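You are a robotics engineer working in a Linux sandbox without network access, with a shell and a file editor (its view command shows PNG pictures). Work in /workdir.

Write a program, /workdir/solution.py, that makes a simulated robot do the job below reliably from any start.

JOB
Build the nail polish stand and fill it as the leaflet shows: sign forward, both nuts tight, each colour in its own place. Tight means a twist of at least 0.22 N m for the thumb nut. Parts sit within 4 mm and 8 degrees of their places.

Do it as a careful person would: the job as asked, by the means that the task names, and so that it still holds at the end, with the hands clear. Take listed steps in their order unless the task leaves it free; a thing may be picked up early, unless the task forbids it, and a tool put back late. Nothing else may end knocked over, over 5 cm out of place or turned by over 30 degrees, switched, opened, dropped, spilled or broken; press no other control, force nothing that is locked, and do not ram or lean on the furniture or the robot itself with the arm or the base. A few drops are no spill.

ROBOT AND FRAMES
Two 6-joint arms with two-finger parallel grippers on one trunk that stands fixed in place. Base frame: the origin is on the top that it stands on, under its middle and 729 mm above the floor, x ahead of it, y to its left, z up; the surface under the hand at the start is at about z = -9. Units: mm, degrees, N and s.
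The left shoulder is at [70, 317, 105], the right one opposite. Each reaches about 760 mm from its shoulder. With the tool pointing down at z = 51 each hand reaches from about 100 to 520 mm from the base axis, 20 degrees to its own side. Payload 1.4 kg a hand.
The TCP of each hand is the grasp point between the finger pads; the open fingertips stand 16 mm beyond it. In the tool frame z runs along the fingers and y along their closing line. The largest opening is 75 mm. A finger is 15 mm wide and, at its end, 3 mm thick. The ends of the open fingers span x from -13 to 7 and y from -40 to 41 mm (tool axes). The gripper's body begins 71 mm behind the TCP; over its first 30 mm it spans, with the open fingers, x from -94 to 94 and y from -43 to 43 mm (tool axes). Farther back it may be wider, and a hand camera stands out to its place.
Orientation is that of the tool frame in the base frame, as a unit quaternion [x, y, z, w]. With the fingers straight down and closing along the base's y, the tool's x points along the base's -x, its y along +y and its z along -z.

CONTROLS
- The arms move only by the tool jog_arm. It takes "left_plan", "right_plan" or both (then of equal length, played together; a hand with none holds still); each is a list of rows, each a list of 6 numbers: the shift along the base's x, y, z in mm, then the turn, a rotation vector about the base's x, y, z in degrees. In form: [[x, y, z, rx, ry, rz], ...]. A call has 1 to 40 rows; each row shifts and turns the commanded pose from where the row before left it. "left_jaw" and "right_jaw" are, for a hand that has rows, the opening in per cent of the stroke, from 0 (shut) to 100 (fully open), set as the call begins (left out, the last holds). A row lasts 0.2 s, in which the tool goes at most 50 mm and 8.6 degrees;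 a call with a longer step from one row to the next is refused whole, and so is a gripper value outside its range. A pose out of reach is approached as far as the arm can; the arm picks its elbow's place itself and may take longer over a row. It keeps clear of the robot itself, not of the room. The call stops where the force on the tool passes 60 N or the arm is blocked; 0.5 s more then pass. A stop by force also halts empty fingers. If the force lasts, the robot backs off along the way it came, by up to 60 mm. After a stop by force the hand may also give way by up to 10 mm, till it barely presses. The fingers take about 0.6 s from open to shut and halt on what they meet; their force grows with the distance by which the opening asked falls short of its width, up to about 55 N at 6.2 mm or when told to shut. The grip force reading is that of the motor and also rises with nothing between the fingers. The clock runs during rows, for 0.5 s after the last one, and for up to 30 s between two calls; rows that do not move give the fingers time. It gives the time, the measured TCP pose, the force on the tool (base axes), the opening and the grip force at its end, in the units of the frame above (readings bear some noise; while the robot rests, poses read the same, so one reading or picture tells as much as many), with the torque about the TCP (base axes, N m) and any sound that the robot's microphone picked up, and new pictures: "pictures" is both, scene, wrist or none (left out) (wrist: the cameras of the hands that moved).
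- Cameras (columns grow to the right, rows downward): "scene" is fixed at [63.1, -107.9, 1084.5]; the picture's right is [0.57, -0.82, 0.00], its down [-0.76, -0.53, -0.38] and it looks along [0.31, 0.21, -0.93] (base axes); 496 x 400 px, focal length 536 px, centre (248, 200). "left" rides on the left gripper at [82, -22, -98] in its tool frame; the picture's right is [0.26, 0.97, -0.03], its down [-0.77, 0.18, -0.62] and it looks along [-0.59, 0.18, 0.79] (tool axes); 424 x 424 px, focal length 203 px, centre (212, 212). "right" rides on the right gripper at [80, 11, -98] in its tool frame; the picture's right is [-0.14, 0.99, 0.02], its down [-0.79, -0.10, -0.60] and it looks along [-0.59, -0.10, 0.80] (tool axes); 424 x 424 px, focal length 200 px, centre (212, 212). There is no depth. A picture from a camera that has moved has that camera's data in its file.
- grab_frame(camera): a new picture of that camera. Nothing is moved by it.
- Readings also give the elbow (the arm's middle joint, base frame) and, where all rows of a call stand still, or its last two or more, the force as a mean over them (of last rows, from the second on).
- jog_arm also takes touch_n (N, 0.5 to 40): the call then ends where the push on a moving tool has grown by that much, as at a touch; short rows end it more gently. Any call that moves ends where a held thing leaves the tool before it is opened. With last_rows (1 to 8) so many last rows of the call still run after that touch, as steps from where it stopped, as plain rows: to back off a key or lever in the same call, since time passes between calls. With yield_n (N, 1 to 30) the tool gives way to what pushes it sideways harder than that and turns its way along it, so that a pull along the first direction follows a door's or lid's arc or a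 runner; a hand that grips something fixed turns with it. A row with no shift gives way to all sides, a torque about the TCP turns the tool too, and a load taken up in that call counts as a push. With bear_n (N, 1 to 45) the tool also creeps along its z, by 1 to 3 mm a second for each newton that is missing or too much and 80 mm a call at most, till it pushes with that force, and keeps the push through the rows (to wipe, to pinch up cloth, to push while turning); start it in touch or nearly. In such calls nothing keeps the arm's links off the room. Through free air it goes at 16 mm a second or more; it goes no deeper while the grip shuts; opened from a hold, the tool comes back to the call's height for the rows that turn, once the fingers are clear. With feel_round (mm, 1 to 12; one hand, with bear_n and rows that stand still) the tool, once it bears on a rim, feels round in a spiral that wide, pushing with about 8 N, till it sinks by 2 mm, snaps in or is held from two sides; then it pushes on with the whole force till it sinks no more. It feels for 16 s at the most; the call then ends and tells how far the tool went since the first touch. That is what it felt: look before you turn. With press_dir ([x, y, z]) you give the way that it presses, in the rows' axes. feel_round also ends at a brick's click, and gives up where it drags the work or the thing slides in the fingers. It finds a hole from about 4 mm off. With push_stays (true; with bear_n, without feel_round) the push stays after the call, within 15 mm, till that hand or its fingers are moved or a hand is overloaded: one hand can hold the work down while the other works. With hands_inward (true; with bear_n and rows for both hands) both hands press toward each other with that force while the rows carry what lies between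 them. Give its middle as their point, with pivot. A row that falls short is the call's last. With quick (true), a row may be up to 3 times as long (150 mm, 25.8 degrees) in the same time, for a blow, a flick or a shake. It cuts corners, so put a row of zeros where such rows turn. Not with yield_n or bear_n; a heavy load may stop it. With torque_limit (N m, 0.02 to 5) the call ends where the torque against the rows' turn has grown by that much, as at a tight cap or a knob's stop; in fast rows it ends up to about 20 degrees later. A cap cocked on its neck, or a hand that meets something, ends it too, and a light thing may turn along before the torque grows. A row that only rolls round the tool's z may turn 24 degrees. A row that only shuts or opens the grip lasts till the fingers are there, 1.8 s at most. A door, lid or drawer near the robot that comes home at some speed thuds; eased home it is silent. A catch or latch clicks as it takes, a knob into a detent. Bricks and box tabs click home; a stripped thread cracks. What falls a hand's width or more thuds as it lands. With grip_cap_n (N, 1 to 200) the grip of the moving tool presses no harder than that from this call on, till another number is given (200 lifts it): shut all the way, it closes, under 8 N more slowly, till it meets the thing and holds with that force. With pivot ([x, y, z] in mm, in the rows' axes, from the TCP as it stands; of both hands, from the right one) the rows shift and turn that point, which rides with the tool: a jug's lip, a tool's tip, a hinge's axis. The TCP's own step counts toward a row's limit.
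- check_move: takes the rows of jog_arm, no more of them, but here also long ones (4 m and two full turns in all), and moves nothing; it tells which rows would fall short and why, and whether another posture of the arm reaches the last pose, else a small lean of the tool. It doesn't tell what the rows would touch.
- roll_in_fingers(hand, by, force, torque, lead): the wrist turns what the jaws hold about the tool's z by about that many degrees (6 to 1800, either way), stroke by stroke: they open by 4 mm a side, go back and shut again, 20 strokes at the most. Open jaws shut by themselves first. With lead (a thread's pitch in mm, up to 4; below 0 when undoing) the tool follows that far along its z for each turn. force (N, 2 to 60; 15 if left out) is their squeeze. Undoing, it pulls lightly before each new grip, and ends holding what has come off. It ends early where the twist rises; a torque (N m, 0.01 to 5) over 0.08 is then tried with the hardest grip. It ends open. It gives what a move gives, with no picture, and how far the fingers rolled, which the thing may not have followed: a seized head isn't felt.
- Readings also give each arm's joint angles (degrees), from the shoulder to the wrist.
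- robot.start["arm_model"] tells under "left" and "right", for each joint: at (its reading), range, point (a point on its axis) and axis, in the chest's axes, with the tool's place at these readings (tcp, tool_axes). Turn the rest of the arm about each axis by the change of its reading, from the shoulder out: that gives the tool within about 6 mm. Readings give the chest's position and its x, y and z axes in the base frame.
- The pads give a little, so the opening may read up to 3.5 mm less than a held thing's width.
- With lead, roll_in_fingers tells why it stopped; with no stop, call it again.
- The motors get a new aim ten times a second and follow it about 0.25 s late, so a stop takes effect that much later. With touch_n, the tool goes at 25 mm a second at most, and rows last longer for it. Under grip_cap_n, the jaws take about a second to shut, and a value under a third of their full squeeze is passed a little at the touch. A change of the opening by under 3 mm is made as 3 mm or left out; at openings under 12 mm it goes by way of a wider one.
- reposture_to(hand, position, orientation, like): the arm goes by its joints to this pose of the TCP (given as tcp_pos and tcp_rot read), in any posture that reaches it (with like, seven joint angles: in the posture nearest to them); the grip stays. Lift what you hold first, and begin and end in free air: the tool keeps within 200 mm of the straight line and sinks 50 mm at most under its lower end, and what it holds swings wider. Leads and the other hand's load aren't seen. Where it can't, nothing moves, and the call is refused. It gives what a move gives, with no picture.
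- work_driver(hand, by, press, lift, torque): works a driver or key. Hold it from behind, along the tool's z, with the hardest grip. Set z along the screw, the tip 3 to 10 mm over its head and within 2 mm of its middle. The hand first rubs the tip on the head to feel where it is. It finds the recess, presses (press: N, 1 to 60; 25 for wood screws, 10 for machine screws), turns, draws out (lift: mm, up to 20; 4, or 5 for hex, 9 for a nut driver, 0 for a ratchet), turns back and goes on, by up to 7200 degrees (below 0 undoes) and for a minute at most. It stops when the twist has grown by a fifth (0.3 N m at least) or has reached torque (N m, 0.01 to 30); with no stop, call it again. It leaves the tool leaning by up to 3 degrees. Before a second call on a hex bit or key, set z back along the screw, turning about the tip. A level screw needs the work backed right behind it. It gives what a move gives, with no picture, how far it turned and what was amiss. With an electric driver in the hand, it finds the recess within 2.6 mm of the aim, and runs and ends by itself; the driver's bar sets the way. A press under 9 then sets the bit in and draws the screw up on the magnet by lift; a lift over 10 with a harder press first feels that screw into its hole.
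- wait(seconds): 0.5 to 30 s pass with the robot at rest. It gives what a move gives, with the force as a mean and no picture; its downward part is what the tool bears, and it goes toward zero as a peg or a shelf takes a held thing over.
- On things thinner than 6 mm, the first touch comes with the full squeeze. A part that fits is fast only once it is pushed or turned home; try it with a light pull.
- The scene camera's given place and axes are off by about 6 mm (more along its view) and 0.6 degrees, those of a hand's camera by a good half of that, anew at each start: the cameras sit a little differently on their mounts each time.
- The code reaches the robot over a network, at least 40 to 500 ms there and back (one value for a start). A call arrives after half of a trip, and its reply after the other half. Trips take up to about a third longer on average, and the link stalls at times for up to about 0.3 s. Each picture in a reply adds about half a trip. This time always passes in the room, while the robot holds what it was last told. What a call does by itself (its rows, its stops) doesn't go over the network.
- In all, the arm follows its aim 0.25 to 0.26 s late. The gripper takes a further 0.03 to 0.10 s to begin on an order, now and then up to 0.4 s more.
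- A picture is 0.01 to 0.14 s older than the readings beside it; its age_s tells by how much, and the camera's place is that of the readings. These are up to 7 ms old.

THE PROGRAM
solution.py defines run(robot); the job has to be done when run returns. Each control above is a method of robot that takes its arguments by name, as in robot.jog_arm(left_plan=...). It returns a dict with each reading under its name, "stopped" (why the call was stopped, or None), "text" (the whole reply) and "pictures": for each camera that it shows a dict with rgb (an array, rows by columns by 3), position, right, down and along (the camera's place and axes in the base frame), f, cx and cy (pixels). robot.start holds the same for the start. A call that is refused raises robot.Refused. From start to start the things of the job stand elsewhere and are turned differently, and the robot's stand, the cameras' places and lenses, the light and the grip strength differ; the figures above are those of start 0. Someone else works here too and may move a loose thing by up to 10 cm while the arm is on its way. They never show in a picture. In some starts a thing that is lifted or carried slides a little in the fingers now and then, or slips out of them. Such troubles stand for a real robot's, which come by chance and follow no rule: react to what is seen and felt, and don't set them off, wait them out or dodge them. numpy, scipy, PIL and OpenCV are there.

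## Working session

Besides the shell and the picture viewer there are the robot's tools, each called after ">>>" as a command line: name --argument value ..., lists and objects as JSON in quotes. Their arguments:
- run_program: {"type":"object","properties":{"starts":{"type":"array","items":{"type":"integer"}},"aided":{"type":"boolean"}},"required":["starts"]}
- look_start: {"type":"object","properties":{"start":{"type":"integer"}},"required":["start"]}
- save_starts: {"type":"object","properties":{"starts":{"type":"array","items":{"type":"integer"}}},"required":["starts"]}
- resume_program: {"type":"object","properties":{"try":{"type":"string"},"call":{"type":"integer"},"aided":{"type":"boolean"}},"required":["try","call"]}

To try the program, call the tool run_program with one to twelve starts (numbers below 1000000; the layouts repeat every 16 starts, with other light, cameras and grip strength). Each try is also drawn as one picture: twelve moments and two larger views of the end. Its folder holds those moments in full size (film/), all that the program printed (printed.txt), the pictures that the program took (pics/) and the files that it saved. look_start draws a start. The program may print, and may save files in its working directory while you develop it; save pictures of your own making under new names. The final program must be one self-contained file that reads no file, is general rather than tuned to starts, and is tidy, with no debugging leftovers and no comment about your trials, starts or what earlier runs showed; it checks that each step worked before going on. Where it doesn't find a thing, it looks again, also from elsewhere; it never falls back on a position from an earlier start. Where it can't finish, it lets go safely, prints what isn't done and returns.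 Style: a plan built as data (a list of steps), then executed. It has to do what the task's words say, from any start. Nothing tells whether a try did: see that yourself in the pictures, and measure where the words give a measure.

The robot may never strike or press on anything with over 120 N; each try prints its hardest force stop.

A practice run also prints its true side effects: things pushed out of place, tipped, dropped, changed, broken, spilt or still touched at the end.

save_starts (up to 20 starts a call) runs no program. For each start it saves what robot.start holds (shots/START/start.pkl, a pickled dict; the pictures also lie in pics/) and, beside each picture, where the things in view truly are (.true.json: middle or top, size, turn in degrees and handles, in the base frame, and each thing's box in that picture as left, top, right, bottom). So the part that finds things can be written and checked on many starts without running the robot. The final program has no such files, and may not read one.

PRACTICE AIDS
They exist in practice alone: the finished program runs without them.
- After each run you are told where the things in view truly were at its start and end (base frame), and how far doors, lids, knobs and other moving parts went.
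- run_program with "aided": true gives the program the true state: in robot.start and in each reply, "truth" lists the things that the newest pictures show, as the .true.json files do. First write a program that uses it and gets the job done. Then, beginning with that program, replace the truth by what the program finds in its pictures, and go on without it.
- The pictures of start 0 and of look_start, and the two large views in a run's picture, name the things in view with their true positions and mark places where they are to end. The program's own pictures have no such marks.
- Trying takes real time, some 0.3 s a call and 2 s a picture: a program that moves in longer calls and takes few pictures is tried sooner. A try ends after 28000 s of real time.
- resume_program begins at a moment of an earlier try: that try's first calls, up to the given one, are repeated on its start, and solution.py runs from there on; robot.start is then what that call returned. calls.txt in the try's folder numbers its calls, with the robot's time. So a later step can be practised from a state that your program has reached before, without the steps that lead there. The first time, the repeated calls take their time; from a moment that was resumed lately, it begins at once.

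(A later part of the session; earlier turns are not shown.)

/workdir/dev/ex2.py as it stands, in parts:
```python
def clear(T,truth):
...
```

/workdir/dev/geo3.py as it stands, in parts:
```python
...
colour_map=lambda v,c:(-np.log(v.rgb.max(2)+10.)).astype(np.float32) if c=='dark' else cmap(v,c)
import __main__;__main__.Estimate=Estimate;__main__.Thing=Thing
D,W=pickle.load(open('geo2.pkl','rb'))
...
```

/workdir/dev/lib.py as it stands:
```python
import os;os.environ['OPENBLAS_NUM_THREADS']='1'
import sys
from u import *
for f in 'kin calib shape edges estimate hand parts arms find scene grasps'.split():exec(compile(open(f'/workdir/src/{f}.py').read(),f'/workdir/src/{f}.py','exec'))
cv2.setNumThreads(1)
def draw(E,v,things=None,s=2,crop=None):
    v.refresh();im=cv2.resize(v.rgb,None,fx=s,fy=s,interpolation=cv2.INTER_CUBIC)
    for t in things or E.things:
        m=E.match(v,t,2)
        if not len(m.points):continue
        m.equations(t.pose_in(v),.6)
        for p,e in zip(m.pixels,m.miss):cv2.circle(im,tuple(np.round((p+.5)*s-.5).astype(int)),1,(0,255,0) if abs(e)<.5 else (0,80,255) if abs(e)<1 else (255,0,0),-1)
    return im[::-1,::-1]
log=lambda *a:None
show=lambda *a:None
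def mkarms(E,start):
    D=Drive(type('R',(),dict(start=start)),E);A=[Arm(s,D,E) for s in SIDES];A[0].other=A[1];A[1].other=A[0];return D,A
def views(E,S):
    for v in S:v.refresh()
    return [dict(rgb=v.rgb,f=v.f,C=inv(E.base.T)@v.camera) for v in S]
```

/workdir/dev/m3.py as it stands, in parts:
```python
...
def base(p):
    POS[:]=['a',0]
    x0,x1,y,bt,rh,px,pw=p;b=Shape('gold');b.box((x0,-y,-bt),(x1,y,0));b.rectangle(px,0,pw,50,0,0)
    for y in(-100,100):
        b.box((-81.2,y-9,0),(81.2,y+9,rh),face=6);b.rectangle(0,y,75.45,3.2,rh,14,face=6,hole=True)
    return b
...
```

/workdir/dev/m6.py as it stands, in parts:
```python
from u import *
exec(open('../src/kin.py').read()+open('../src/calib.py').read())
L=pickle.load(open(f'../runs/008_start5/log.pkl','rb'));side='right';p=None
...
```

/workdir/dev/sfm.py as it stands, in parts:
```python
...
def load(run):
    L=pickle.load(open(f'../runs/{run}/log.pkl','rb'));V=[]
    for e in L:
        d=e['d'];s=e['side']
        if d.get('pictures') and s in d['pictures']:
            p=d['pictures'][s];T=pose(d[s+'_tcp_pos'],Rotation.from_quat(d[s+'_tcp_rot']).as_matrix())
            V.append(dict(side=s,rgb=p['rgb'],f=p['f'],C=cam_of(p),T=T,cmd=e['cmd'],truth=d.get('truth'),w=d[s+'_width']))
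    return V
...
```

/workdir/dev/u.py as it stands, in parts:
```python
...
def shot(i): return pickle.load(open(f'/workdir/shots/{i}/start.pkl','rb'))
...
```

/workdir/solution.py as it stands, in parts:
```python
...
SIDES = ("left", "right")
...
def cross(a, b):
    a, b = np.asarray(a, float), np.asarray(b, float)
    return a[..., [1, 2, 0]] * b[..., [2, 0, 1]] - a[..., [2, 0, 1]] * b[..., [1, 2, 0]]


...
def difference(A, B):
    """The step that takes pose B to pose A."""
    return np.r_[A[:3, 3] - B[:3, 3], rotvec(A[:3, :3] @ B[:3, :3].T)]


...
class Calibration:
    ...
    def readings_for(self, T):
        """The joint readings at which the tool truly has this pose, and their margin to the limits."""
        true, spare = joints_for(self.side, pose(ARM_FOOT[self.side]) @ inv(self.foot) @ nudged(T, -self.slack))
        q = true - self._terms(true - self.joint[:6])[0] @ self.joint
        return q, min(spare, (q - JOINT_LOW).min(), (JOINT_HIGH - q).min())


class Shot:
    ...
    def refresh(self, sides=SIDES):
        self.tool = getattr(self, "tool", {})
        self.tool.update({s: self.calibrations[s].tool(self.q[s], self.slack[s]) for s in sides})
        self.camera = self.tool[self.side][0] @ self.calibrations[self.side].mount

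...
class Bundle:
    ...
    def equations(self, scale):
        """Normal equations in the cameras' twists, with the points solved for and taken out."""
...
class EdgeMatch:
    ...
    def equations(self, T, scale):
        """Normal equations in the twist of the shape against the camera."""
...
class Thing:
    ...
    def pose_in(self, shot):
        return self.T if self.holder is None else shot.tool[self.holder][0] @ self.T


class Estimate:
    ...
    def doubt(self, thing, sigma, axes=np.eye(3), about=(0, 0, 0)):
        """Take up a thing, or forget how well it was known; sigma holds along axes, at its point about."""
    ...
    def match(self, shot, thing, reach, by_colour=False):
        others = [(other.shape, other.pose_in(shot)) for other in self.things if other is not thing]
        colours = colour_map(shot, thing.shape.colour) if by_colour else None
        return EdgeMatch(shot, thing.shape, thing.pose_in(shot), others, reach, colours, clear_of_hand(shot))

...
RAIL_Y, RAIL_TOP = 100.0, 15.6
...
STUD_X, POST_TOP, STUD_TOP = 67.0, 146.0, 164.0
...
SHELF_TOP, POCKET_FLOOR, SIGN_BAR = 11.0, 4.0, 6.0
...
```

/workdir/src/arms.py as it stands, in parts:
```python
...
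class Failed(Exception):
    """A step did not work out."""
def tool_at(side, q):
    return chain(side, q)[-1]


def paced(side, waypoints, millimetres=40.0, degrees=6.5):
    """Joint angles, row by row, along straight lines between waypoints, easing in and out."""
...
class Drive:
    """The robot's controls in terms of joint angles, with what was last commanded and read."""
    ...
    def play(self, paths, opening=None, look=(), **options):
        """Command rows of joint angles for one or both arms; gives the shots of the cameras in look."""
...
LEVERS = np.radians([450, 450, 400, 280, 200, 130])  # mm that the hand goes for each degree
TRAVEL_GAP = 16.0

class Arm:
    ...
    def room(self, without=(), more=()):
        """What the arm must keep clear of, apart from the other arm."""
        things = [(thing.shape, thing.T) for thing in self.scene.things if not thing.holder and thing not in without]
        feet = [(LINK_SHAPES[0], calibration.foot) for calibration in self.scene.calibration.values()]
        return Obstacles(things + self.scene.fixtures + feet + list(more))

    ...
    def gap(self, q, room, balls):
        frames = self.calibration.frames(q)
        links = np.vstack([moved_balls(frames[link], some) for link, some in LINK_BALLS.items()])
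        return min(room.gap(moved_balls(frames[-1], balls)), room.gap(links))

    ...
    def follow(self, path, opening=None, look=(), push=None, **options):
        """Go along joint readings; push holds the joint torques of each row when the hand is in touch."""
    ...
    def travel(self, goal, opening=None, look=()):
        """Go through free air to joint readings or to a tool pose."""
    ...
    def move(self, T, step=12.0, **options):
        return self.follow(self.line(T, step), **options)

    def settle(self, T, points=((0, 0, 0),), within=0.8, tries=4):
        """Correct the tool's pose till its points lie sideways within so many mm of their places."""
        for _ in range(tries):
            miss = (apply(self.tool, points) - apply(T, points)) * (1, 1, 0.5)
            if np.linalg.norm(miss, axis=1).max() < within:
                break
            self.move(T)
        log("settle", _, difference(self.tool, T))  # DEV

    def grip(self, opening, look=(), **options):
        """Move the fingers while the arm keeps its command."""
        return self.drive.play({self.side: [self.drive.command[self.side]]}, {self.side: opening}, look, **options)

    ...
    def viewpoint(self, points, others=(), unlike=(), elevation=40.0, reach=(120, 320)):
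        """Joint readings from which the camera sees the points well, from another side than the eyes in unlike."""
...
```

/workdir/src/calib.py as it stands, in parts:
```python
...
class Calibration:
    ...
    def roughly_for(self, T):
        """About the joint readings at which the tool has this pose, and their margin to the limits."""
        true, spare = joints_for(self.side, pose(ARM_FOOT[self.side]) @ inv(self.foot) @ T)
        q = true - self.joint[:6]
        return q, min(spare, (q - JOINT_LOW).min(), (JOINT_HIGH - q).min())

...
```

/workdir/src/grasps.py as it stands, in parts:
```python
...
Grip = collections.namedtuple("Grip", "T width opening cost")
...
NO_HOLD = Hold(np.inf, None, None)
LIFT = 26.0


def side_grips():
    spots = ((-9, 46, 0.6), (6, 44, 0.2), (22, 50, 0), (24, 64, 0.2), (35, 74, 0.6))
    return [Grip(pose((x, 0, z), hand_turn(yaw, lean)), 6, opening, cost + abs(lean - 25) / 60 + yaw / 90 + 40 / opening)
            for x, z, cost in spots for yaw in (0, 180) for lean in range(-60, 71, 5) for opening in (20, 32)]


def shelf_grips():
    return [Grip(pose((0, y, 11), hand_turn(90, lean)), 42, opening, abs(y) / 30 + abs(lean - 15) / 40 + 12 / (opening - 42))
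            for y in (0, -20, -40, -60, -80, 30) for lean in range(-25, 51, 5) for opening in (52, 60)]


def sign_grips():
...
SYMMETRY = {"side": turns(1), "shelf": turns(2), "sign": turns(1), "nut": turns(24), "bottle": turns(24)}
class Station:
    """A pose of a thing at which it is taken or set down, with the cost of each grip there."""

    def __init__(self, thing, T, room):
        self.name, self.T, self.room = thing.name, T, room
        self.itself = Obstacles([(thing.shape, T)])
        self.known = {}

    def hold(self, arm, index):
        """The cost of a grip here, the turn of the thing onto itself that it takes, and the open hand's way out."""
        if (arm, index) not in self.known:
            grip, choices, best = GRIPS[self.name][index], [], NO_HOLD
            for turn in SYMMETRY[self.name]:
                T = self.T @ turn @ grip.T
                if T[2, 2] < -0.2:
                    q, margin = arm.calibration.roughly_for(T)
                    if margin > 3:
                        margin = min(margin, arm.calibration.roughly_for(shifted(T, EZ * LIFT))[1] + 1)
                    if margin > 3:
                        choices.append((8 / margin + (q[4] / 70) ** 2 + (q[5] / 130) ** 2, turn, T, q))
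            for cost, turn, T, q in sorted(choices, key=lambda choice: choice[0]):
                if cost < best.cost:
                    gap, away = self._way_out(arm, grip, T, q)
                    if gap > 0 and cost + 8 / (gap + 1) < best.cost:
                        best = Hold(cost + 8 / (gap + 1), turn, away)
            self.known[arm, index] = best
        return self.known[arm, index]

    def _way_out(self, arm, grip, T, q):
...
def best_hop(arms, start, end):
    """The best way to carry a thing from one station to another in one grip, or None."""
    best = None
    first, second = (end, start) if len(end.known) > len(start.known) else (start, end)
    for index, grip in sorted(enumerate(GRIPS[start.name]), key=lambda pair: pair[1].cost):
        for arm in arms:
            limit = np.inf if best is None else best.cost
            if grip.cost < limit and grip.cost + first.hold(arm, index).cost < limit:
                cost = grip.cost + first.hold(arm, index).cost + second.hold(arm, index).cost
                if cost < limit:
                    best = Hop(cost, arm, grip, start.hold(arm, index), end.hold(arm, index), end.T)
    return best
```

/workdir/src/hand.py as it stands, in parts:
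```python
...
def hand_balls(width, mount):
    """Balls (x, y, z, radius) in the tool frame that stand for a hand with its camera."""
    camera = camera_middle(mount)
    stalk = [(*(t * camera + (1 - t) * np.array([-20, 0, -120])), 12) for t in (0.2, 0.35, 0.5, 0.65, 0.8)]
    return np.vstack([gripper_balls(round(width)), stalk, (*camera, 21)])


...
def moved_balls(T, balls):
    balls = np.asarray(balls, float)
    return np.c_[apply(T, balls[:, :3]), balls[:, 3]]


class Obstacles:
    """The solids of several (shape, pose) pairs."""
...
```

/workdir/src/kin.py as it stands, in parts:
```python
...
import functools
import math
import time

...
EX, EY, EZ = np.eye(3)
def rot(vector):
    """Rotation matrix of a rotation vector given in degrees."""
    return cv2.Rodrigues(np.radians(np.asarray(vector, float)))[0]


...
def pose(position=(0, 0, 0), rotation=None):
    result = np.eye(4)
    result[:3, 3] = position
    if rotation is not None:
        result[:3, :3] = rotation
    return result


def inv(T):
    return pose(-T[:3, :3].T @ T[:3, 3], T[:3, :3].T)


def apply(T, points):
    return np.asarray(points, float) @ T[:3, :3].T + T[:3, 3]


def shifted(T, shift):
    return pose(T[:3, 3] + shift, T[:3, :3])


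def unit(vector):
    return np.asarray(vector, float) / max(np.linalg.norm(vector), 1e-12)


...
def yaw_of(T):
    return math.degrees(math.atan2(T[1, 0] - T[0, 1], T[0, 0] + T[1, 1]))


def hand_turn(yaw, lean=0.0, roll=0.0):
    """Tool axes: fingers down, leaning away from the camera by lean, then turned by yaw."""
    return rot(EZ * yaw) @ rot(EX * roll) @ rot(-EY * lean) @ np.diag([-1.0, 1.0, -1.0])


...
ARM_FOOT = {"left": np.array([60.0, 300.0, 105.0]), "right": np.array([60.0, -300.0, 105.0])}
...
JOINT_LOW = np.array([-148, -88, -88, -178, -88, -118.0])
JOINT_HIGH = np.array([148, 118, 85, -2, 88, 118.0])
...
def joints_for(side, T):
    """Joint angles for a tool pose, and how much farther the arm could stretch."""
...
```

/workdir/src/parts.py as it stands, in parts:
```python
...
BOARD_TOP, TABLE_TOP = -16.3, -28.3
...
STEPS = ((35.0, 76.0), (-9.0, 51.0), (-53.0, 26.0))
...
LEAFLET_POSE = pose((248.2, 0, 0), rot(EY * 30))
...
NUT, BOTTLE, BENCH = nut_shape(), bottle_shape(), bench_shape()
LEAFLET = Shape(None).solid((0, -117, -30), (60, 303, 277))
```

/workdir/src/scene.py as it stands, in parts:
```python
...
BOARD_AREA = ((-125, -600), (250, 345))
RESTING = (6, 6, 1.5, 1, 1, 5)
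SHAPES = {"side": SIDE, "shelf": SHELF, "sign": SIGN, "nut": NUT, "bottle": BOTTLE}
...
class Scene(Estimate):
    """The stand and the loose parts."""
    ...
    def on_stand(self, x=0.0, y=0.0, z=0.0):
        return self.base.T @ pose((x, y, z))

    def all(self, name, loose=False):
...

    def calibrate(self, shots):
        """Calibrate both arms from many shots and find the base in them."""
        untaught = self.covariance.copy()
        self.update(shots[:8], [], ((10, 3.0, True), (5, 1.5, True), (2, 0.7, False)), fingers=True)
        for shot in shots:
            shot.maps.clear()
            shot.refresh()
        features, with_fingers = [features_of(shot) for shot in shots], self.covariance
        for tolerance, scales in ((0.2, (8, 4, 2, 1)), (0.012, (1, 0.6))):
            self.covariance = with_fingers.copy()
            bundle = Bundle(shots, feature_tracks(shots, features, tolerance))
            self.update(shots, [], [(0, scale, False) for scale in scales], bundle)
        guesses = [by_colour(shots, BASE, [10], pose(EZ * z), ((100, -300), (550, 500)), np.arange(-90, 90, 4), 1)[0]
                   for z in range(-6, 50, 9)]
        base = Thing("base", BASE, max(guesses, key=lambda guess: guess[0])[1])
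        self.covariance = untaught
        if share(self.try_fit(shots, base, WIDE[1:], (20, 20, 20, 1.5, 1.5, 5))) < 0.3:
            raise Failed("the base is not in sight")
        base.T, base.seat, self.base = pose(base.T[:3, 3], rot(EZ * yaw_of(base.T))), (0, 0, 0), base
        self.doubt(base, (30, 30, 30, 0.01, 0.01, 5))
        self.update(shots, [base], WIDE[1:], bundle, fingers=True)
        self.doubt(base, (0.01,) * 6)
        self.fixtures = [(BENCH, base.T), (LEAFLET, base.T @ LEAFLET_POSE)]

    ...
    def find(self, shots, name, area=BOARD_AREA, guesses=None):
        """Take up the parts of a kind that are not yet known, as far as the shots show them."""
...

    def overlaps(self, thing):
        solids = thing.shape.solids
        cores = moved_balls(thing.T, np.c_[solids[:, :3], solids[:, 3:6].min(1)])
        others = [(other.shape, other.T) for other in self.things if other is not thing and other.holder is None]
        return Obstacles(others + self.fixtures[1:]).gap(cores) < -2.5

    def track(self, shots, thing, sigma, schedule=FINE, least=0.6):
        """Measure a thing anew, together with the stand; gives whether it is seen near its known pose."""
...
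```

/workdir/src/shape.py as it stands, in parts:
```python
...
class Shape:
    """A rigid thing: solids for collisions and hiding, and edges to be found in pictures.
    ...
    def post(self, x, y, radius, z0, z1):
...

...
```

```bash
cd /workdir && cat >> src/grasps.py <<'E'


def cost_of(hops):
    return sum(np.inf if hop is None else hop.cost + REGRIP_COST for hop in hops)


def best_hops(arms, start, end, stops):
    """The best way from one station to another that sets the thing down once or twice, or None."""
    best, found, outward, inward = [None], 0, [], []
    for stop in stops:
        hops = [best_hop(arms, start, stop), best_hop(arms, stop, end)]
        for hop, reached in zip(hops, (outward, inward)):
            if hop:
                reached.append((hop, stop))
        best, found = min(best, hops, key=cost_of), found + all(hops)
        if found >= 6:
            break
    if not found:
        outward, inward = (sorted(reached, key=lambda pair: pair[0].cost)[:12] for reached in (outward, inward))
        for first, one in outward:
            best = min([best] + [[first, best_hop(arms, one, two), last] for last, two in inward], key=cost_of)
            if all(best):
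                break
    return best if all(best) else None
E
python - <<'E'
p=open('src/grasps.py').read()
p=p.replace("LIFT = 26.0\n","LIFT = 26.0\nREGRIP_COST = 1.0\n")
p=p.replace("for y in (0, -20, -40, -60, -80, 30) for lean in range(-25, 51, 5)","for y in (0, -20, -45, -70, -95, 30) for lean in range(-25, 56, 5)")
p=p.replace("""            limit = np.inf if best is None else best.cost
            if grip.cost < limit and grip.cost + first.hold(arm, index).cost < limit:""","""            limit = np.inf if best is None else best.cost
            if grip.cost + 1.4 < limit and grip.cost + first.hold(arm, index).cost + 0.7 < limit:""")
p=p.replace("                if cost < best.cost:\n                    gap, away","                if cost + 0.5 < best.cost:\n                    gap, away")
open('src/grasps.py','w').write(p)
p=open('src/scene.py').read()
p=p.replace('''    def overlaps(self, thing):''','''    def free_places(self, thing, random, count=150):
        """Poses at which a thing can be set down on the board or the base."""
        others = Obstacles([(other.shape, other.T) for other in self.things if other is not thing and not other.holder]
                           + self.fixtures)
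        for _ in range(40 * count):
            low, high, level = SURFACES[int(random.random() < 0.75)]
            rest = RESTS[thing.name][random.integers(len(RESTS[thing.name]))]
            place = pose((*random.uniform(low, high), level), rot(EZ * random.uniform(0, 360))) @ rest
            balls = moved_balls(place, thing.shape.balls())
            if (balls[:, :2] > low).all() and (balls[:, :2] < high).all():
                balls[:, 2], balls[:, 3] = np.maximum(balls[:, 2], level + 16), 0
                if others.gap(moved_balls(self.base.T, balls)) > 15.5:
                    count -= 1
                    yield self.base.T @ place
            if not count:
                break

    def overlaps(self, thing):''')
p=p.replace('''RESTING =''','''SURFACES = (((-80, -85), (80, 85), 0.0), ((-104, -545), (210, 319), BOARD_TOP))
RESTS = {"side": [pose()], "shelf": [pose()], "sign": [pose()], "nut": [pose()],
         "bottle": [pose(), pose((-25, 0, 13.7), rot(EY * 90))]}
RESTING =''')
p=p.replace("(LEAFLET, base.T @ LEAFLET_POSE)]","(LEAFLET, base.T @ LEAFLET_POSE), (MAST, pose())]")
open('src/scene.py','w').write(p)
p=open('src/parts.py').read()
p+="MAST = Shape(None).post(0, 0, 35, -20, 1100).post(0, 0, 65, -20, 50)\n"
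open('src/parts.py','w').write(p)
E
cat > dev/d3.py <<'E'
from lib import *
def fm(h):
    if h is None:return '---'
    G=h.grip.T;return '%s%.1f(%d,%d|%d)'%(h.arm.side[0].upper(),h.cost,*G[:2,3],round(np.degrees(np.arctan2(-G[2,0],-G[2,2]))))
for n in map(int,sys.argv[1:]):
    E,S,d=pickle.load(open(f'/tmp/c{n}.pkl','rb'));E.fixtures=[(BENCH,E.base.T),E.fixtures[1],(MAST,pose())];D,A=mkarms(E,d);t0=time.process_time();o=str(n)
    rng=np.random.default_rng(0)
    for name,seat in [('side',(0,100,0)),('side',(0,-100,0))]+[('shelf',(x,0,z)) for x,z in STEPS[::-1]]+[('sign',(67,0,146)),('nut',(67,100,160)),('nut',(67,-100,160))]:
        c=[];t1=time.process_time()
        for t in E.all(name,True):
            r=A[0].room([t]);a,b=Station(t,t.T,r),Station(t,E.on_stand(*seat),r);c.append(([best_hop(A,a,b)],t,a,b,r))
        if not c:continue
        h,t=min(c,key=lambda x:cost_of(x[0]))[:2]
        if cost_of(h)>9:
            for _,u,a,b,r in sorted(c,key=lambda x:x[1].T[0,3]):
                g=best_hops(A,a,b,(Station(u,T,r) for T in E.free_places(u,rng)))
                if g and cost_of(g)<cost_of(h):h,t=g,u;break
        o+=' '+name[:2]+':'+'>'.join(map(fm,h))+(' [%d,%d,%d %.0fs]'%(*(inv(E.base.T)@h[0].goal)[:2,3],yaw_of(h[0].goal),time.process_time()-t1) if len(h)>1 else '')
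        t.T=E.on_stand(*seat);t.seat=seat
    print(o,'t%.0f'%(time.process_time()-t0),flush=True)
E
cd dev; (python d3.py 96 97 98 99 100 101 102 103 > /tmp/a.txt & python d3.py 104 105 106 107 108 109 110 111 > /tmp/b.txt; wait); cat /tmp/a.txt /tmp/b.txt
```

```text
96 si:--- si:L5.3(-9,0|25) sh:L3.7(0,0|35) sh:L4.0(0,0|35) sh:L6.6(0,-20|40) si:R3.7(0,0|45)>L5.7(0,-50|40) [121,-237,-8 1s] nu:L3.6(-3,0|20) nu:L3.6(-3,0|20) t16
97 si:R4.0(6,0|40)>L2.8(22,0|40) [1,-26,-4 2s] si:R5.3(24,0|55) sh:R3.2(0,0|15) sh:R3.6(0,0|20) sh:R4.1(0,0|30) si:R3.3(0,0|5)>R3.5(0,0|45) [99,-259,-58 1s] nu:L3.6(-3,0|20) nu:R3.9(-5,0|30) t5
98 si:R4.0(24,0|50)>L3.4(22,0|40) [-9,15,44 2s] si:R4.3(6,0|50) sh:R3.3(0,0|25) sh:R4.4(0,0|30) sh:R4.2(0,0|40) si:R4.9(0,-25|50) nu:L3.8(-3,0|20) nu:L5.0(-5,0|30) t6
99 si:R3.2(22,0|45)>L3.1(22,0|40) [24,-165,0 2s] si:R4.4(6,0|50) sh:R3.6(0,0|15) sh:R4.1(0,0|20) sh:R4.6(0,0|30) si:R3.6(0,0|20)>L3.8(0,0|40) [61,-172,96 1s] nu:L3.4(-3,0|20) nu:L4.0(-4,0|25) t7
100 si:R3.8(6,0|40)>L2.7(22,0|40) [15,-254,-28 2s] si:R4.3(6,0|50) sh:R3.2(0,0|15) sh:R3.6(0,0|20) sh:R4.5(0,0|35) si:R2.9(0,0|5)>R3.1(0,0|45) [108,-306,-64 1s] nu:L4.2(-4,0|25) nu:R3.5(-5,0|30) t6
101 si:R3.2(22,0|40)>L2.6(22,0|40) [15,-254,-33 2s] si:R3.9(22,0|50) sh:R3.1(0,0|15) sh:R3.4(0,0|20) sh:R4.0(0,0|25) si:R3.9(0,0|45) nu:L4.5(-4,0|25) nu:R4.1(-5,0|30) t5
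102 si:R4.0(6,0|45)>L3.0(22,0|40) [24,-165,3 1s] si:--- sh:R3.4(0,0|20) sh:R3.8(0,0|25) sh:R5.7(0,0|35) si:R3.2(0,0|15)>R4.3(0,-25|50) [30,-234,-84 1s] nu:L3.7(-3,0|20) nu:R5.3(-5,0|30) t10
103 si:R3.5(22,0|45)>L3.4(22,0|40) [-9,15,40 2s] si:R4.8(22,0|55) sh:R3.5(0,0|25) sh:R3.9(0,0|30) sh:R4.8(0,0|35) si:R4.0(0,0|50) nu:L3.9(-3,0|20) nu:R3.9(-5,0|30) t6
104 si:R3.7(6,0|45)>L2.9(22,0|40) [24,-165,-2 1s] si:R5.5(24,0|60) sh:R5.2(0,0|20) sh:R3.8(0,0|30) si:R4.5(0,0|50) nu:L3.3(-3,0|20) nu:R3.9(-5,0|30) t6
105 si:L7.1(24,0|-10)>L3.4(22,0|40) [-9,15,50 1s] si:L7.0(35,0|5)>R3.2(22,0|40) [17,-237,91 1s] sh:L3.7(0,0|35) sh:R4.3(0,0|40) sh:L4.7(0,0|40) si:R7.3(0,-50|55) nu:L3.7(-3,0|20) nu:L4.4(-4,0|25) t8
106 si:R4.8(35,0|50)>L2.8(22,0|40) [24,-165,-4 1s] si:R3.9(22,0|50) sh:R3.2(0,0|15) sh:R3.6(0,0|20) sh:R6.5(0,-45|20) si:R2.8(0,0|0)>R3.7(0,0|50) [40,-333,-103 1s] nu:L3.5(-4,0|25) nu:R4.8(-5,0|30) t7
107 si:R2.8(22,0|40)>L2.9(22,0|40) [69,-162,9 1s] si:R4.9(-9,0|50) sh:R3.3(0,0|20) sh:R3.6(0,0|30) sh:R5.1(0,0|35) si:R5.0(0,0|50) nu:L4.3(-4,0|25) nu:R4.7(-5,0|30) t5
108 si:R3.9(6,0|45)>L2.7(22,0|40) [15,-254,-23 1s] si:R3.9(22,0|50) sh:R3.5(0,0|20) sh:R3.9(0,0|25) sh:R9.3(0,-45|25) si:R3.1(0,0|15)>R4.5(0,0|50) [98,-301,-96 1s] nu:L3.8(-4,0|25) nu:R3.9(-6,0|35) t12
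109 si:--- si:L7.2(35,0|5)>R3.3(22,0|40) [51,-218,106 2s] sh:L3.8(0,0|35) sh:L4.4(0,0|40) sh:--- si:--- nu:L3.9(-4,0|25) nu:L4.4(-4,0|25) t21
110 si:--- si:L7.3(35,0|0)>R2.9(22,0|40) [31,-208,57 2s] sh:L3.8(0,0|35) sh:L4.1(0,0|35) sh:L9.1(0,-20|40) si:--- nu:L4.1(-4,0|25) nu:L4.4(-4,0|25) t23
111 si:R2.7(22,0|40)>L3.2(22,0|40) [-9,15,35 2s] si:R3.8(22,0|50) sh:R3.1(0,0|15) sh:R3.9(0,-20|20) sh:R9.0(0,-20|20) si:R4.1(0,0|45) nu:L3.6(-4,0|25) nu:R3.8(-4,0|25) t16
```

```bash
cd /workdir/dev && cat > d5.py <<'E'
from lib import *
def why(st,arm,grip):
    best='D'
    for turn in SYMMETRY[st.name]:
        T=st.T@turn@grip.T
        if T[2,2]>=-.2:continue
        q,m=arm.calibration.roughly_for(T)
        lim=np.minimum(q-JOINT_LOW,JOINT_HIGH-q)
        r='r' if m<lim.min() else str(lim.argmin()+1)
        if m>3:
            r='l'
            if arm.calibration.roughly_for(shifted(T,EZ*LIFT))[1]>2:
                b=hand_balls(grip.opening,arm.calibration.mount);up=b[:,2]<-20;p=moved_balls(T,b)
                r='s' if st.itself.gap(p)<=4 else 'f' if st.room.gap(p[~up])<=0 else 'u' if st.room.gap(p[up])<=3 else 'a' if arm.gap(q,st.room,b[-1:])<=3 else 'w' if st._way_out(arm,grip,T,q)[0]<=0 else '#'
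        best=max(best,r,key='Dr123456lsfuaw#'.index)
    return best
def load(n):
    global E,A
    E,S,d=pickle.load(open(f'/tmp/c{n}.pkl','rb'));D,A=mkarms(E,d);print(n);return E
def rep(t,poses,G,n):
    r=A[0].room([t]);sts=[Station(t,T,r) for T in poses]
    for k in range(0,len(G),n):print(G[k].T[:3,3],' || '.join(' '.join(''.join(why(s,a,g) for g in G[k:k+n]) for s in sts) for a in A))
if __name__=='__main__':
    print([j['range'] for j in shot(0)['arm_model']['left']['joints']] if 'joints' in shot(0)['arm_model']['left'] else shot(0)['arm_model']['left'])
    G=[g for g in GRIPS['side'] if g.opening==20]
    load(109);t=sorted(E.all('side'),key=lambda t:t.T[0,3])[0];rep(t,[t.T,E.on_stand(0,100,0)],G,27)
    for t,y in zip(E.all('side'),(100,-100)):t.T=E.on_stand(0,y,0)
    rep(E.all('shelf')[0],[E.on_stand(35,0,76)],[g for g in GRIPS['shelf'] if g.opening==52],17)
    rep(E.all('sign')[0],[E.on_stand(67,0,146)],GRIPS['sign'],22)
    load(102);u,t=sorted(E.all('side'),key=lambda t:t.T[0,3]);u.T=E.on_stand(0,100,0);rep(t,[t.T],G,27)
E
python d5.py
```

```text
{'at': [-58.83, 1.52, 0.0, 103.02, 74.65, 90.65, -58.7], 'range': [[-148.0, 173.0], [-88.0, 118.0], [0.0, 0.0], [2.0, 175.0], [-88.0, 88.0], [2.0, 178.0], [-118.0, 118.0]], 'point': [[60.0, 300.0, -40.9], [70.4, 317.1, 0.0], [70.4, 317.1, 0.0], [74.0, 323.1, 263.9], [204.5, 538.9, 260.5], [225.5, 573.6, 187.1], [205.0, 540.4, 151.2]], 'axis': [[0.0, 0.0, -1.0], [-0.8556, 0.5176, 0.0], [0.0, 0.0, 0.0], [-0.8556, 0.5176, 0.0], [-0.8556, 0.5176, 0.0], [0.5175, 0.8555, 0.0141], [0.0023, -0.0179, 0.9998]], 'slides': [False, False, False, False, False, False, False], 'tcp': [160.7, 542.7, 20.3], 'tool_axes': [[-1.0, -0.0024, 0.0023], [-0.0024, 0.9998, 0.0179], [-0.0023, 0.0179, -0.9998]]}
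109
[-9.  0. 46.] sssssssssssssss666666666666 4444444lsssssssssuuuuuuuu22 || rrrrrrrrrrrrrrrrrrrrrrrruuu rrrrrrrrrrrrrrrrrrrrrrrrrrr
[-9.  0. 46.] 444444lwwssssssssssssssssss 666666666666666666666666666 || 666666rrrrrrrrrrrrrrrrrrrrr rrrrrrrrrrrrrrrrrrrrrrrrrrr
[ 6.  0. 44.] ssssssssssssssss66666666666 4444444lssssssssssuuuuuuu22 || rrrrrrrrrrrrrrrrrrrrrrrrluu rrrrrrrrrrrrrrrrrrrrrrrrrrr
[ 6.  0. 44.] 44444llwsssssssssssssssssss 666666666666666666666666666 || 666666rrrrrrrrrrrrrrrrrrrrr rrrrrrrrrrrrrrrrrrrrrrrrrrr
[22.  0. 50.] sssssssssssssssss6666666666 44444444lsssssssssssuuuuuu2 || rrrrrrrrrrrrrrrrrrrrrrrrruu rrrrrrrrrrrrrrrrrrrrrrrrrrr
[22.  0. 50.] 44444lwwsssssssssssssssssss 666666666666666666666666666 || 66666rrrrrrrrrrrrrrrrrrrrrr rrrrrrrrrrrrrrrrrrrrrrrrrrr
[24.  0. 64.] sssssssssssssssss6666666666 444444444lsssssssssuuuuuuuu || rrrrrrrrrrrrrrrrrrrrrrrrrlu rrrrrrrrrrrrrrrrrrrrrrrrrrr
[24.  0. 64.] 444444lwww##sssssssssssssss 666666666666666666666666666 || 66666rrrrrrrrrrrrrrrrrrrrrr rrrrrrrrrrrrrrrrrrrrrrrrrrr
[35.  0. 74.] uuussssssssssssssl666666666 444444444lsssssssssauuuuuas || rrrrrrrrrrrrrrrrrrrrrrrrrru rrrrrrrrrrrrrrrrrrrrrrrrrrr
[35.  0. 74.] 444444llww####ssssssssssssl 666666666666666666666666666 || 6666rrrrrrrrrrrrrrrrrrrrrrr rrrrrrrrrrrrrrrrrrrrrrrrrrr
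[ 0.  0. 11.] uuuuuu########### || 666rrrrrrrrrrrl##
[  0. -20.  11.] uuu###########uuu || 66rrrrrrrrrrrruuu
[  0. -45.  11.] ###########uuuull || 6rrrrrrrrrrrruuuu
[  0. -70.  11.] ########uuuuull66 || rrrrrrrrrrrruuuuu
[  0. -95.  11.] fffffffffffll6666 || rrrrrrrrrrrlfffff
[ 0. 30. 11.] uuuuuuuu#####ssss || 6666rrrrrrrrrrrls
[ 0.  0. 29.] 4444444444444444444444 || 666rrrrrrrrrrrrrrrrrrr
[ 0.  0. 29.] 4444444444444444444444 || rrrrrrrrrrrrrrrrrrrrrr
[  0. -25.  29.] 444444444444444lllllll || 666rrrrrrrrrrrrrrrrrrr
[  0. -25.  29.] llll444444444444444444 || rrrrrrrrrrrrrrrrrrrrrl
[ 0. 25. 29.] 4444444444444444444444 || 66rrrrrrrrrrrrrrrrrrrr
[ 0. 25. 29.] 4444444444444444444444 || rrrrrrrrrrrrrrrrrrrrrr
[  0. -50.  29.] 44444444444444llwwasss || 6666rrrrrrrrrrrrrrrrrr
[  0. -50.  29.] ssslll4444444444444444 || rrrrrrrrrrrrrrrrrrrrl#
[ 0. 50. 29.] 4444444444444444444444 || 6rrrrrrrrrrrrrrrrrrrrr
[ 0. 50. 29.] 4444444444444444444444 || rrrrrrrrrrrrrrrrrrrrrr
102
[-9.  0. 46.] sssssssssssssssl44444444444 || rrrrrrrrrrrrrrrrrrrrrrrruuu
[-9.  0. 46.] rrr44444444lsssssssssssssss || 666666rrrrrrrrrrrrrrrrrrrrr
[ 6.  0. 44.] sssssssssssssssll4444444444 || rrrrrrrrrrrrrrrrrrrrrrrrluu
[ 6.  0. 44.] 4444444444lwsssssssssssssss || 66666rrrrrrrrrrrrrrrrrrrrrr
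[22.  0. 50.] sssssssssssssssll4444444444 || rrrrrrrrrrrrrrrrrrrrrrrrruu
[22.  0. 50.] 4444444444lssssssssssssssss || 66666rrrrrrrrrrrrrrrrrrrrrr
[24.  0. 64.] ssssssssssssssll44444444444 || rrrrrrrrrrrrrrrrrrrrrrrrrlu
[24.  0. 64.] 44444444444lwssssssssssssss || 66666rrrrrrrrrrrrrrrrrrrrrr
[35.  0. 74.] uuusssssssssssll44444444444 || rrrrrrrrrrrrrrrrrrrrrrrrrru
[35.  0. 74.] 44444444444llwsssssssssssss || 6666rrrrrrrrrrrrrrrrrrrrrrr
```

```bash
cd /workdir && python - <<'E'
p=open('src/grasps.py').read()
a=p.index("def side_grips");b=p.index("def shelf_grips")
p=p[:a]+'''def side_grips():
    spots = ((-9, 46, 0.6), (6, 44, 0.2), (22, 50, 0), (24, 64, 0.2), (35, 74, 0.6), (67, 115, 2), (67, 132, 2.4))
    by_faces = [Grip(pose((x, 0, z), hand_turn(yaw, lean)), 6, opening, cost + abs(lean - 25) / 60 + yaw / 120 + 40 / opening)
                for x, z, cost in spots for yaw in (0, 180) for lean in range(-60, 71, 5) for opening in (20, 32)
                if x > 60 or lean * (90 - yaw) >= 0]
    across_post = [Grip(pose((67, 0, z), hand_turn(yaw, lean)), 16, 38, 5 + abs(lean - 25) / 60)
                   for z in (118, 132) for yaw in (-90, 90) for lean in range(-40, 91, 10)]
    return by_faces + across_post


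'''+p[b:]
p=p.replace('''    def __init__(self, thing, T, room):
        self.name, self.T, self.room = thing.name, T, room
''','''    def __init__(self, thing, T, room, tilts=(0,)):
        self.name, self.T, self.room = thing.name, T, room
        self.turns = [(abs(tilt) / 3, pose(rotation=rot(EY * tilt)) @ turn) for tilt in tilts for turn in SYMMETRY[thing.name]]
''')
p=p.replace("for turn in SYMMETRY[self.name]:","for cost, turn in self.turns:").replace("choices.append((8 / margin","choices.append((cost + 8 / margin")
open('src/grasps.py','w').write(p)
p=open('dev/d3.py').read()
p=p.replace("Station(t,E.on_stand(*seat),r)","Station(t,E.on_stand(*seat),r,(0,-4,-8,-11) if name=='sign' else (0,))").replace("*G[:2,3],round","G[0,3],G[1,3] or G[2,3],round")
open('dev/d3.py','w').write(p)
E
cd dev; (python d3.py 96 97 98 99 100 101 102 103 > /tmp/a.txt & python d3.py 104 105 106 107 108 109 110 111 > /tmp/b.txt; wait); cat /tmp/a.txt /tmp/b.txt | sed 's/ nu:.* t/ t/; s/ sh:[^ ]* sh:[^ ]*//'
```

```text
96 si:L6.7(67,132|30)>L4.7(67,115|25) [-4,223,107 2s] si:L5.3(-9,46|25) sh:L6.6(0,-20|40) si:R8.8(0,-50|55) t9
97 si:L7.9(67,118|40) si:R5.3(24,64|55) sh:R4.1(0,11|30) si:R3.3(0,29|5)>R3.5(0,29|45) [51,-235,-63 1s] t5
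98 si:R4.0(24,64|50)>L3.4(22,50|40) [-9,15,44 2s] si:R4.3(6,44|50) sh:R4.2(0,11|40) si:R4.9(0,-25|50) t6
99 si:L7.4(67,118|30) si:R4.4(6,44|50) sh:R4.6(0,11|30) si:R4.0(0,29|-5)>R4.0(0,-25|50) [30,-297,-68 1s] t7
100 si:R3.8(6,44|40)>L2.7(22,50|40) [15,-254,-28 2s] si:R4.3(6,44|50) sh:R4.5(0,11|35) si:R2.9(0,29|5)>R3.1(0,29|45) [108,-306,-64 1s] t7
101 si:R3.2(22,50|40)>L2.6(22,50|40) [15,-254,-33 2s] si:R3.9(22,50|50) sh:R4.0(0,11|25) si:R3.9(0,29|45) t6
102 si:L7.7(67,118|20) si:L6.6(67,118|30) sh:R5.7(0,11|35) si:R3.1(0,29|15)>R4.1(0,-25|50) [1,-250,-57 1s] t6
103 si:R3.5(22,50|45)>L3.4(22,50|40) [-9,15,40 2s] si:R4.8(22,50|55) sh:R4.8(0,11|35) si:R4.0(0,29|50) t7
104 si:L7.8(67,118|20) si:R5.5(24,64|60) si:R4.5(0,29|50) t5
105 si:L6.5(67,118|30)>L3.2(22,50|40) [69,-162,24 2s] si:L6.8(67,118|30) sh:L4.7(0,11|40) si:R7.3(0,-50|55) t7
106 si:R4.8(35,74|50)>L2.8(22,50|40) [24,-165,-4 2s] si:R3.9(22,50|50) sh:R6.5(0,-45|20) si:R2.8(0,29|0)>R3.7(0,29|50) [40,-333,-103 1s] t7
107 si:R2.8(22,50|40)>L2.9(22,50|40) [69,-162,9 2s] si:R4.9(-9,46|50) sh:R5.1(0,11|35) si:R5.0(0,29|50) t6
108 si:R3.9(6,44|45)>L2.7(22,50|40) [15,-254,-23 2s] si:R3.9(22,50|50) sh:R9.3(0,-45|25) si:R3.1(0,29|15)>R4.5(0,29|50) [75,-296,-91 1s] t14
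109 si:L6.6(67,118|30)>L4.7(67,115|25) [24,-165,12 2s] si:L6.7(67,118|30) sh:--- si:R3.7(0,29|45)>L6.8(0,-50|40) [-25,-288,-10 1s] t19
110 si:L6.6(67,118|30)>L4.7(67,115|25) [24,-165,10 1s] si:L6.8(67,118|30) sh:L9.1(0,-20|40) si:--- t20
111 si:R2.7(22,50|40)>L3.2(22,50|40) [-9,15,35 3s] si:R3.8(22,50|50) sh:R9.0(0,-20|20) si:R4.1(0,29|45) t17
```

```bash
cd /workdir
python - <<'E'
p=open('src/arms.py').read()
a=p.index("    def settle(");b=p.index("    def grip(")
p=p[:a]+'''    def settle(self, T, points=((0, 0, 0),), within=0.8, tries=5):
        """Correct the tool's pose, mainly by the wrist, till its points lie sideways within so many mm."""
        def miss(q):
            tool = self.calibration.tool(q)[0]
            return np.r_[((apply(tool, points) - apply(T, points)) * (1, 1, 0.4)).ravel(), 0.3 * difference(tool, T)[3:]]

        for _ in range(tries):
            now = miss(self.q)
            log("  settle", now, self.drive.command[self.side] - self.q)  # DEV
            if np.abs(now).max() < within:
                break
            J = np.array([miss(self.q + turn) - now for turn in np.eye(6) * 0.1]).T * 10
            choices = []
            for used in itertools.product((0, 1), repeat=6):
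                turn = -np.linalg.solve((J * used).T @ (J * used) + 0.1 * np.eye(6), (J * used).T @ now)
                risk = used * LEVERS * JERKS * np.where(turn * self.friction.way > 0, 1, 1.5)
                choices.append((((now + J @ turn) ** 2).sum() + risk @ risk, turn))
            turn = min(choices[1:], key=lambda choice: choice[0])[1]
            way = np.where(turn == 0, self.friction.way, np.sign(turn))
            command = self.drive.command[self.side] + turn + 0.7 * (way - self.friction.way) * self.friction.state[:, 1]
            self.friction.way = way
            before = self.q  # DEV
            self.drive.play({self.side: [command]})
            log("     asked", turn, "got", self.q - before)  # DEV

'''+p[b:]
p=p.replace("TRAVEL_GAP = 16.0","JERKS = np.array([0.04, 0.025, 0.025, 0.015, 0.015, 0.015])  # degrees by which the least turn may miss\nTRAVEL_GAP = 16.0")
open('src/arms.py','w').write(p)
p=open('src/kin.py').read()
p=p.replace("import math\n","import itertools\nimport math\n")
open('src/kin.py','w').write(p)
E
cat > src/job.py <<'E'


# ---------------------------------------------------------------- handling the parts

# Joint angles from which the two cameras together see the whole bench.
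SURVEY = {"left": ((35, -17, 6, -10, 12, 38), (36, -2, -6, -8, 22, 78), (50, 4, -14, -8, -8, 95),
                   (32, -6, -2, -22, -10, -15), (50, -16, 3, -8, -25, -70), (19, 0, -6, -15, -40, -62),
                   (0, -35, 15, -8, 0, 0), (-21, -8, -1, -10, 32, 56), (-8, -2, -10, -10, -12, 88),
                   (-36, -14, 0, -8, 0, 6), (-42, -4, -3, -20, 25, 45), (4, -12, -2, -8, 14, -88)),
          "right": ((-20, -30, 12, -8, 4, 15), (-35, -5, -3, -14, 30, 50), (-25, -20, 6, -8, -10, 100),
                    (-9, -8, 0, -15, -24, -45), (15, -4, -8, -8, 12, -88), (4, 3, -11, -22, 0, 0),
                    (-18, -10, 2, -8, 40, 78), (35, -26, 9, -8, -6, -16), (40, -3, -4, -15, -35, -60),
                    (26, -4, -2, -27, 13, 20), (22, -2, -9, -8, -5, 75), (45, -11, -2, -10, -2, -5))}

Fit = collections.namedtuple("Fit", "feet depth play")
FITS = {"side": Fit(((-70, 0, 0), (70, 0, 0)), RAIL_TOP, 0.25),
        "shelf": Fit(((0, -RAIL_Y, 0), (0, RAIL_Y, 0)), 13.2, 0.4),
        "sign": Fit(((0, -RAIL_Y, 0), (0, RAIL_Y, 0)), STUD_TOP - POST_TOP, 0.4),
        "nut": Fit(((0, 0, 0),), STUD_TOP - POST_TOP - SIGN_BAR, 0.3),
        "bottle": Fit(((0, 0, 0),), SHELF_TOP - POCKET_FLOOR, 0.5)}
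AT_REST = (2, 2, 0.7, 0.4, 0.4, 1.5)
IN_HAND = (1.5, 0.4, 1.5, 0.7, 2.5, 0.7)


class Worker:
    def __init__(self, robot):
        self.scene = Scene(robot.start)
        self.drive = Drive(robot, self.scene)
        self.arms = [Arm(side, self.drive, self.scene) for side in SIDES]
        self.arms[0].other, self.arms[1].other = self.arms[::-1]
        self.random = np.random.default_rng(0)

    def survey(self):
        paths = {}
        for arm in self.arms:
            T = tool_at(arm.side, arm.q)
            across = cross(unit((T[:3, 3] - ARM_FOOT[arm.side]) * (1, 1, 0)), EZ)
            raised = [pose((*T[:2, 3], z), rot(across * lean) @ T[:3, :3]) for z, lean in ((170, 14), (225, 28))]
            paths[arm.side] = paced(arm.side, [arm.q] + [joints_for(arm.side, T)[0] for T in raised])
        shots = self.drive.play(paths)
        for views in zip(*SURVEY.values()):
            shots += self.drive.play({side: paced(side, [self.drive.command[side], np.array(q, float)])
                                      for side, q in zip(SURVEY, views)}, look=SIDES)
        self.scene.calibrate(shots)
        for name, area in (("side", BOARD_AREA), ("sign", BOARD_AREA), ("shelf", BOARD_AREA),
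                           ("nut", ((-112, -370), (218, -110))), ("bottle", ((-112, 60), (218, 330)))):
            self.scene.find(shots, name, area)
        for shot in shots:
            shot.maps.clear()
        self.shots = shots

    def plan_hops(self, things, seat):
        """The part among these that is best brought to a seat, and the hops that bring it there."""
        choices = []
        for thing in things:
            room = self.arms[0].room([thing])
            start = Station(thing, thing.T, room)
            end = Station(thing, self.scene.on_stand(*seat), room, (0, -4, -8, -11) if thing.name == "sign" else (0,))
            choices.append((thing, [best_hop(self.arms, start, end)], start, end))
        best = min(choices, key=lambda choice: cost_of(choice[1]))[:2]
        for thing, _, start, end in sorted(choices, key=lambda choice: choice[0].T[0, 3]):
            if cost_of(best[1]) > 7.5 and len(best[1]) == 1:
                stops = (Station(thing, T, start.room) for T in self.scene.free_places(thing, self.random))
                best = min(best, (thing, best_hops(self.arms, start, end, stops) or [None]), key=lambda choice: cost_of(choice[1]))
        if not all(best[1]):
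            raise Failed("no grip reaches the " + things[0].name)
        log("hops", [(h.arm.side, round(h.cost, 1), h.grip.T[:3, 3], h.grip.T[:3, 2], (inv(self.scene.base.T) @ h.goal)[:3, 3]) for h in best[1]])  # DEV
        return best

    def take(self, thing, hop):
        arm, scene = hop.arm, self.scene

        def at_grip(out=0.0):
            return shifted(thing.T @ hop.take.turn @ hop.grip.T, hop.take.away * out)

        if not scene.track(arm.travel(at_grip(1), hop.grip.opening, [arm.side]), thing, AT_REST):
            raise Failed("the %s is not where it was" % thing.name)
        arm.settle(at_grip(0.95), within=1.5)
        if not scene.track(arm.move(at_grip(), 7, look=[arm.side]), thing, AT_REST):
            raise Failed("the %s is not between the fingers" % thing.name)
        arm.settle(at_grip(), within=0.7)
        arm.grip(0)
        log("gripped", arm.width, self.drive.reply[arm.side + "_finger_force"], difference(arm.tool, at_grip()))  # DEV
        if abs(arm.width - hop.grip.width + 1) > 3.2:
            raise Failed("the fingers missed the " + thing.name)
        thing.T, thing.holder, arm.held = inv(hop.grip.T), arm.side, thing
        scene.doubt(thing, IN_HAND)
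        if not scene.track(arm.move(shifted(arm.tool, EZ * LIFT), 4, look=[arm.side]), thing, IN_HAND):
            raise Failed("the %s is not in the hand" % thing.name)

    def watch(self, arm, points, T):
        """Bring the other hand's camera to where it sees these points while this hand has a pose."""
        eye = (T @ arm.calibration.mount)[:3, 3]
        solids = [solid for lift in (0, LIFT) for solid in arm.solids(arm.calibration.readings_for(shifted(T, EZ * lift)))]
        return arm.other.viewpoint(points, solids, [eye], 30)

    def release(self, arm, hop):
        thing = arm.held
        thing.T, thing.holder, arm.held = arm.tool @ thing.T, None, None
        arm.grip(arm.width + 6)
        arm.grip(hop.grip.opening)
        thing.T = hop.goal
        seen = self.scene.track(arm.move(shifted(arm.tool, hop.leave.away), 7, look=[arm.side]), thing, AT_REST)
        log("released", seen, difference(thing.T, hop.goal))  # DEV

    def set_down(self, thing, hop):
        arm, goal = hop.arm, hop.goal @ hop.leave.turn

        def at_height(height):
            return shifted(goal, EZ * height) @ inv(thing.T)

        if not self.scene.track(arm.travel(at_height(LIFT - 3), look=[arm.side]), thing, IN_HAND):
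            raise Failed("the %s is not in the hand" % thing.name)
        arm.move(at_height(5), 5)
        arm.settle(at_height(4), within=0.4)
        arm.move(at_height(-3), 1.5)
        log("set down", difference(arm.tool @ thing.T, goal))  # DEV
        self.release(arm, hop)

    def fit(self, thing, hop):
        arm, goal, fit = hop.arm, hop.goal @ hop.leave.turn, FITS[thing.name]

        def at_height(height):
            return shifted(goal, EZ * height) @ inv(thing.T)

        def miss():
            return (apply(arm.tool @ thing.T, fit.feet) - apply(goal, fit.feet)) @ hop.goal[:3, :3]

        def measure(shots):
            if not self.scene.track(shots, thing, IN_HAND):
                raise Failed("the %s is not in the hand" % thing.name)
            log("miss", miss().ravel())  # DEV

        points = [apply(goal, foot) + (x, y, fit.depth + 2) for foot in fit.feet for x in (-8, 8) for y in (-8, 8)]
        arm.travel(at_height(LIFT - 1))
        view = self.watch(arm, points, at_height(0))
        if view is not None:
            arm.other.travel(view)
        measure(self.drive.play({}, look=SIDES))
        for attempt in range(4):
            arm.move(at_height(fit.depth + 3.5), 2)
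            arm.settle(at_height(fit.depth + 2.5), apply(thing.T, fit.feet), 2 * fit.play)
            measure(self.drive.play({}, look=SIDES))
            arm.settle(at_height(fit.depth + 1.5), apply(thing.T, fit.feet), fit.play, 8)
            log("aligned", miss().ravel())  # DEV
            arm.move(at_height(fit.depth - 4), 1)
            log("down", miss().ravel())  # DEV
            for radius in (2, 3.5, 5, 7):
                if miss()[:, 2].max() < fit.depth - 2:
                    break
                arm.follow([arm.calibration.readings_for(shifted(at_height(fit.depth - 4), rot(EZ * angle) @ EX * radius * (angle < 360)))
                            for angle in range(0, 390, 30)], push=0)
                log("circled", radius, miss().ravel())  # DEV
            measure(self.drive.play({}, look=SIDES))
            if miss()[:, 2].max() < fit.depth - 2:
                break
        else:
            raise Failed("the %s does not go in" % thing.name)
        arm.move(at_height(-3), 1.5, push=0)
        log("home", miss().ravel(), self.drive.reply["text"][-150:])  # DEV
        arm.move(at_height(-10), 1.5, push=0)
        log("pressed", miss().ravel(), self.drive.reply["text"][-150:])  # DEV
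        arm.move(shifted(arm.tool, -EZ), push=0)
        measure(self.drive.play({}, look=SIDES))
        self.release(arm, hop)

    def place(self, name, seat):
        thing, hops = self.plan_hops(self.scene.all(name, loose=True), seat)
        for hop in hops:
            self.take(thing, hop)
            checkpoint(self, thing, hop)  # DEV
            (self.fit if hop is hops[-1] else self.set_down)(thing, hop)
        thing.seat = seat
E
cat > dev/prelude.py <<'E'


# ---- DEV prelude
import os, pickle, traceback
np.set_printoptions(precision=2, suppress=True, linewidth=220)
cv2.setNumThreads(1)
class Rec:
    calls = 0; t = 0; last = None
    def __init__(s, r): s.r = r; s.start = r.start; s.Refused = r.Refused
    def __getattr__(s, n):
        f = getattr(s.r, n)
        def g(**k):
            Rec.calls += 1; d = f(**k); Rec.t = d.get('time_s', Rec.t); Rec.last = d
            with open('replies.txt', 'a') as o: o.write('#%d %s %s\n%s\n' % (Rec.calls, n, {a: (len(b) if isinstance(b, list) else b) for a, b in k.items()}, d['text']))
            extra = [l for l in d['text'].split('\n') if l.strip() and not l.startswith(('left_', 'right_', 'time_s', 'chest'))]
            extra = [l for l in extra if 'icture' not in l and 'rows' not in l[:40]] if not d.get('stopped') else extra
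            if extra: log('   >>', ' | '.join(extra)[:300])
            return d
        return g
def log(*a):
    with open('log.txt', 'a') as o: print('%d %.0f' % (Rec.calls, Rec.t), *[('%.2f' % x if isinstance(x, float) else x) for x in a], file=o)
def show(E, shots, s=2):
    os.makedirs('ov', exist_ok=True); ims = []
    for v in shots[:4]:
        v.refresh(); im = cv2.resize(v.rgb, None, fx=s, fy=s, interpolation=cv2.INTER_CUBIC)
        for t in E.things:
            m = E.match(v, t, 2)
            if not len(m.points): continue
            m.equations(t.pose_in(v), .6)
            for p, e in zip(m.pixels, m.miss): cv2.circle(im, tuple(np.round((p + .5) * s - .5).astype(int)), 1, (0, 255, 0) if abs(e) < .5 else (0, 80, 255) if abs(e) < 1 else (255, 0, 0), -1)
        ims.append(im[:640][::-1, ::-1, ::-1])
    if ims: cv2.imwrite('ov/%04d.jpg' % Rec.calls, np.hstack(ims), [1, 88])
class _P(pickle.Pickler):
    def persistent_id(s, o):
        if isinstance(o, Rec): return 'robot'
        if isinstance(o, (type, Shape)):
            for k, v in globals().items():
                if v is o and k[0].isupper() and k != 'Rotation': return k
def checkpoint(*state):
    os.makedirs('ck', exist_ok=True)
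    with open('ck/%d.pkl' % Rec.calls, 'wb') as f: _P(f).dump((Rec.calls, state))
    log('CHECKPOINT cpu %.0f' % time.process_time())
def restore(path, robot=None):
    u = pickle.Unpickler(open(path, 'rb'))
    class U(pickle.Unpickler):
        def persistent_load(s, k): return robot if k == 'robot' else globals()[k]
    Rec.calls, state = U(open(path, 'rb')).load()
    return state
E
cat > dev/mk.sh <<'E'
cd /workdir; (for f in kin calib shape edges estimate hand parts arms find scene grasps job; do cat src/$f.py; done; cat dev/prelude.py dev/$1) > solution.py; python -c "import solution"
E
cat > dev/e1.py <<'E'
def run(robot):
    w=Worker(Rec(robot))
    try:
        w.survey();checkpoint(w)
        for name,seat in [('side',(0,-100,0)),('side',(0,100,0))]+[('shelf',(x,0,z)) for x,z in STEPS[::-1]]+[('sign',(67,0,146))]:
            log('STEP',name,seat);w.place(name,seat);checkpoint(w)
    except Exception: log(traceback.format_exc());print(traceback.format_exc()[-600:])
E
sh dev/mk.sh e1.py
```

```text
(no output)
```

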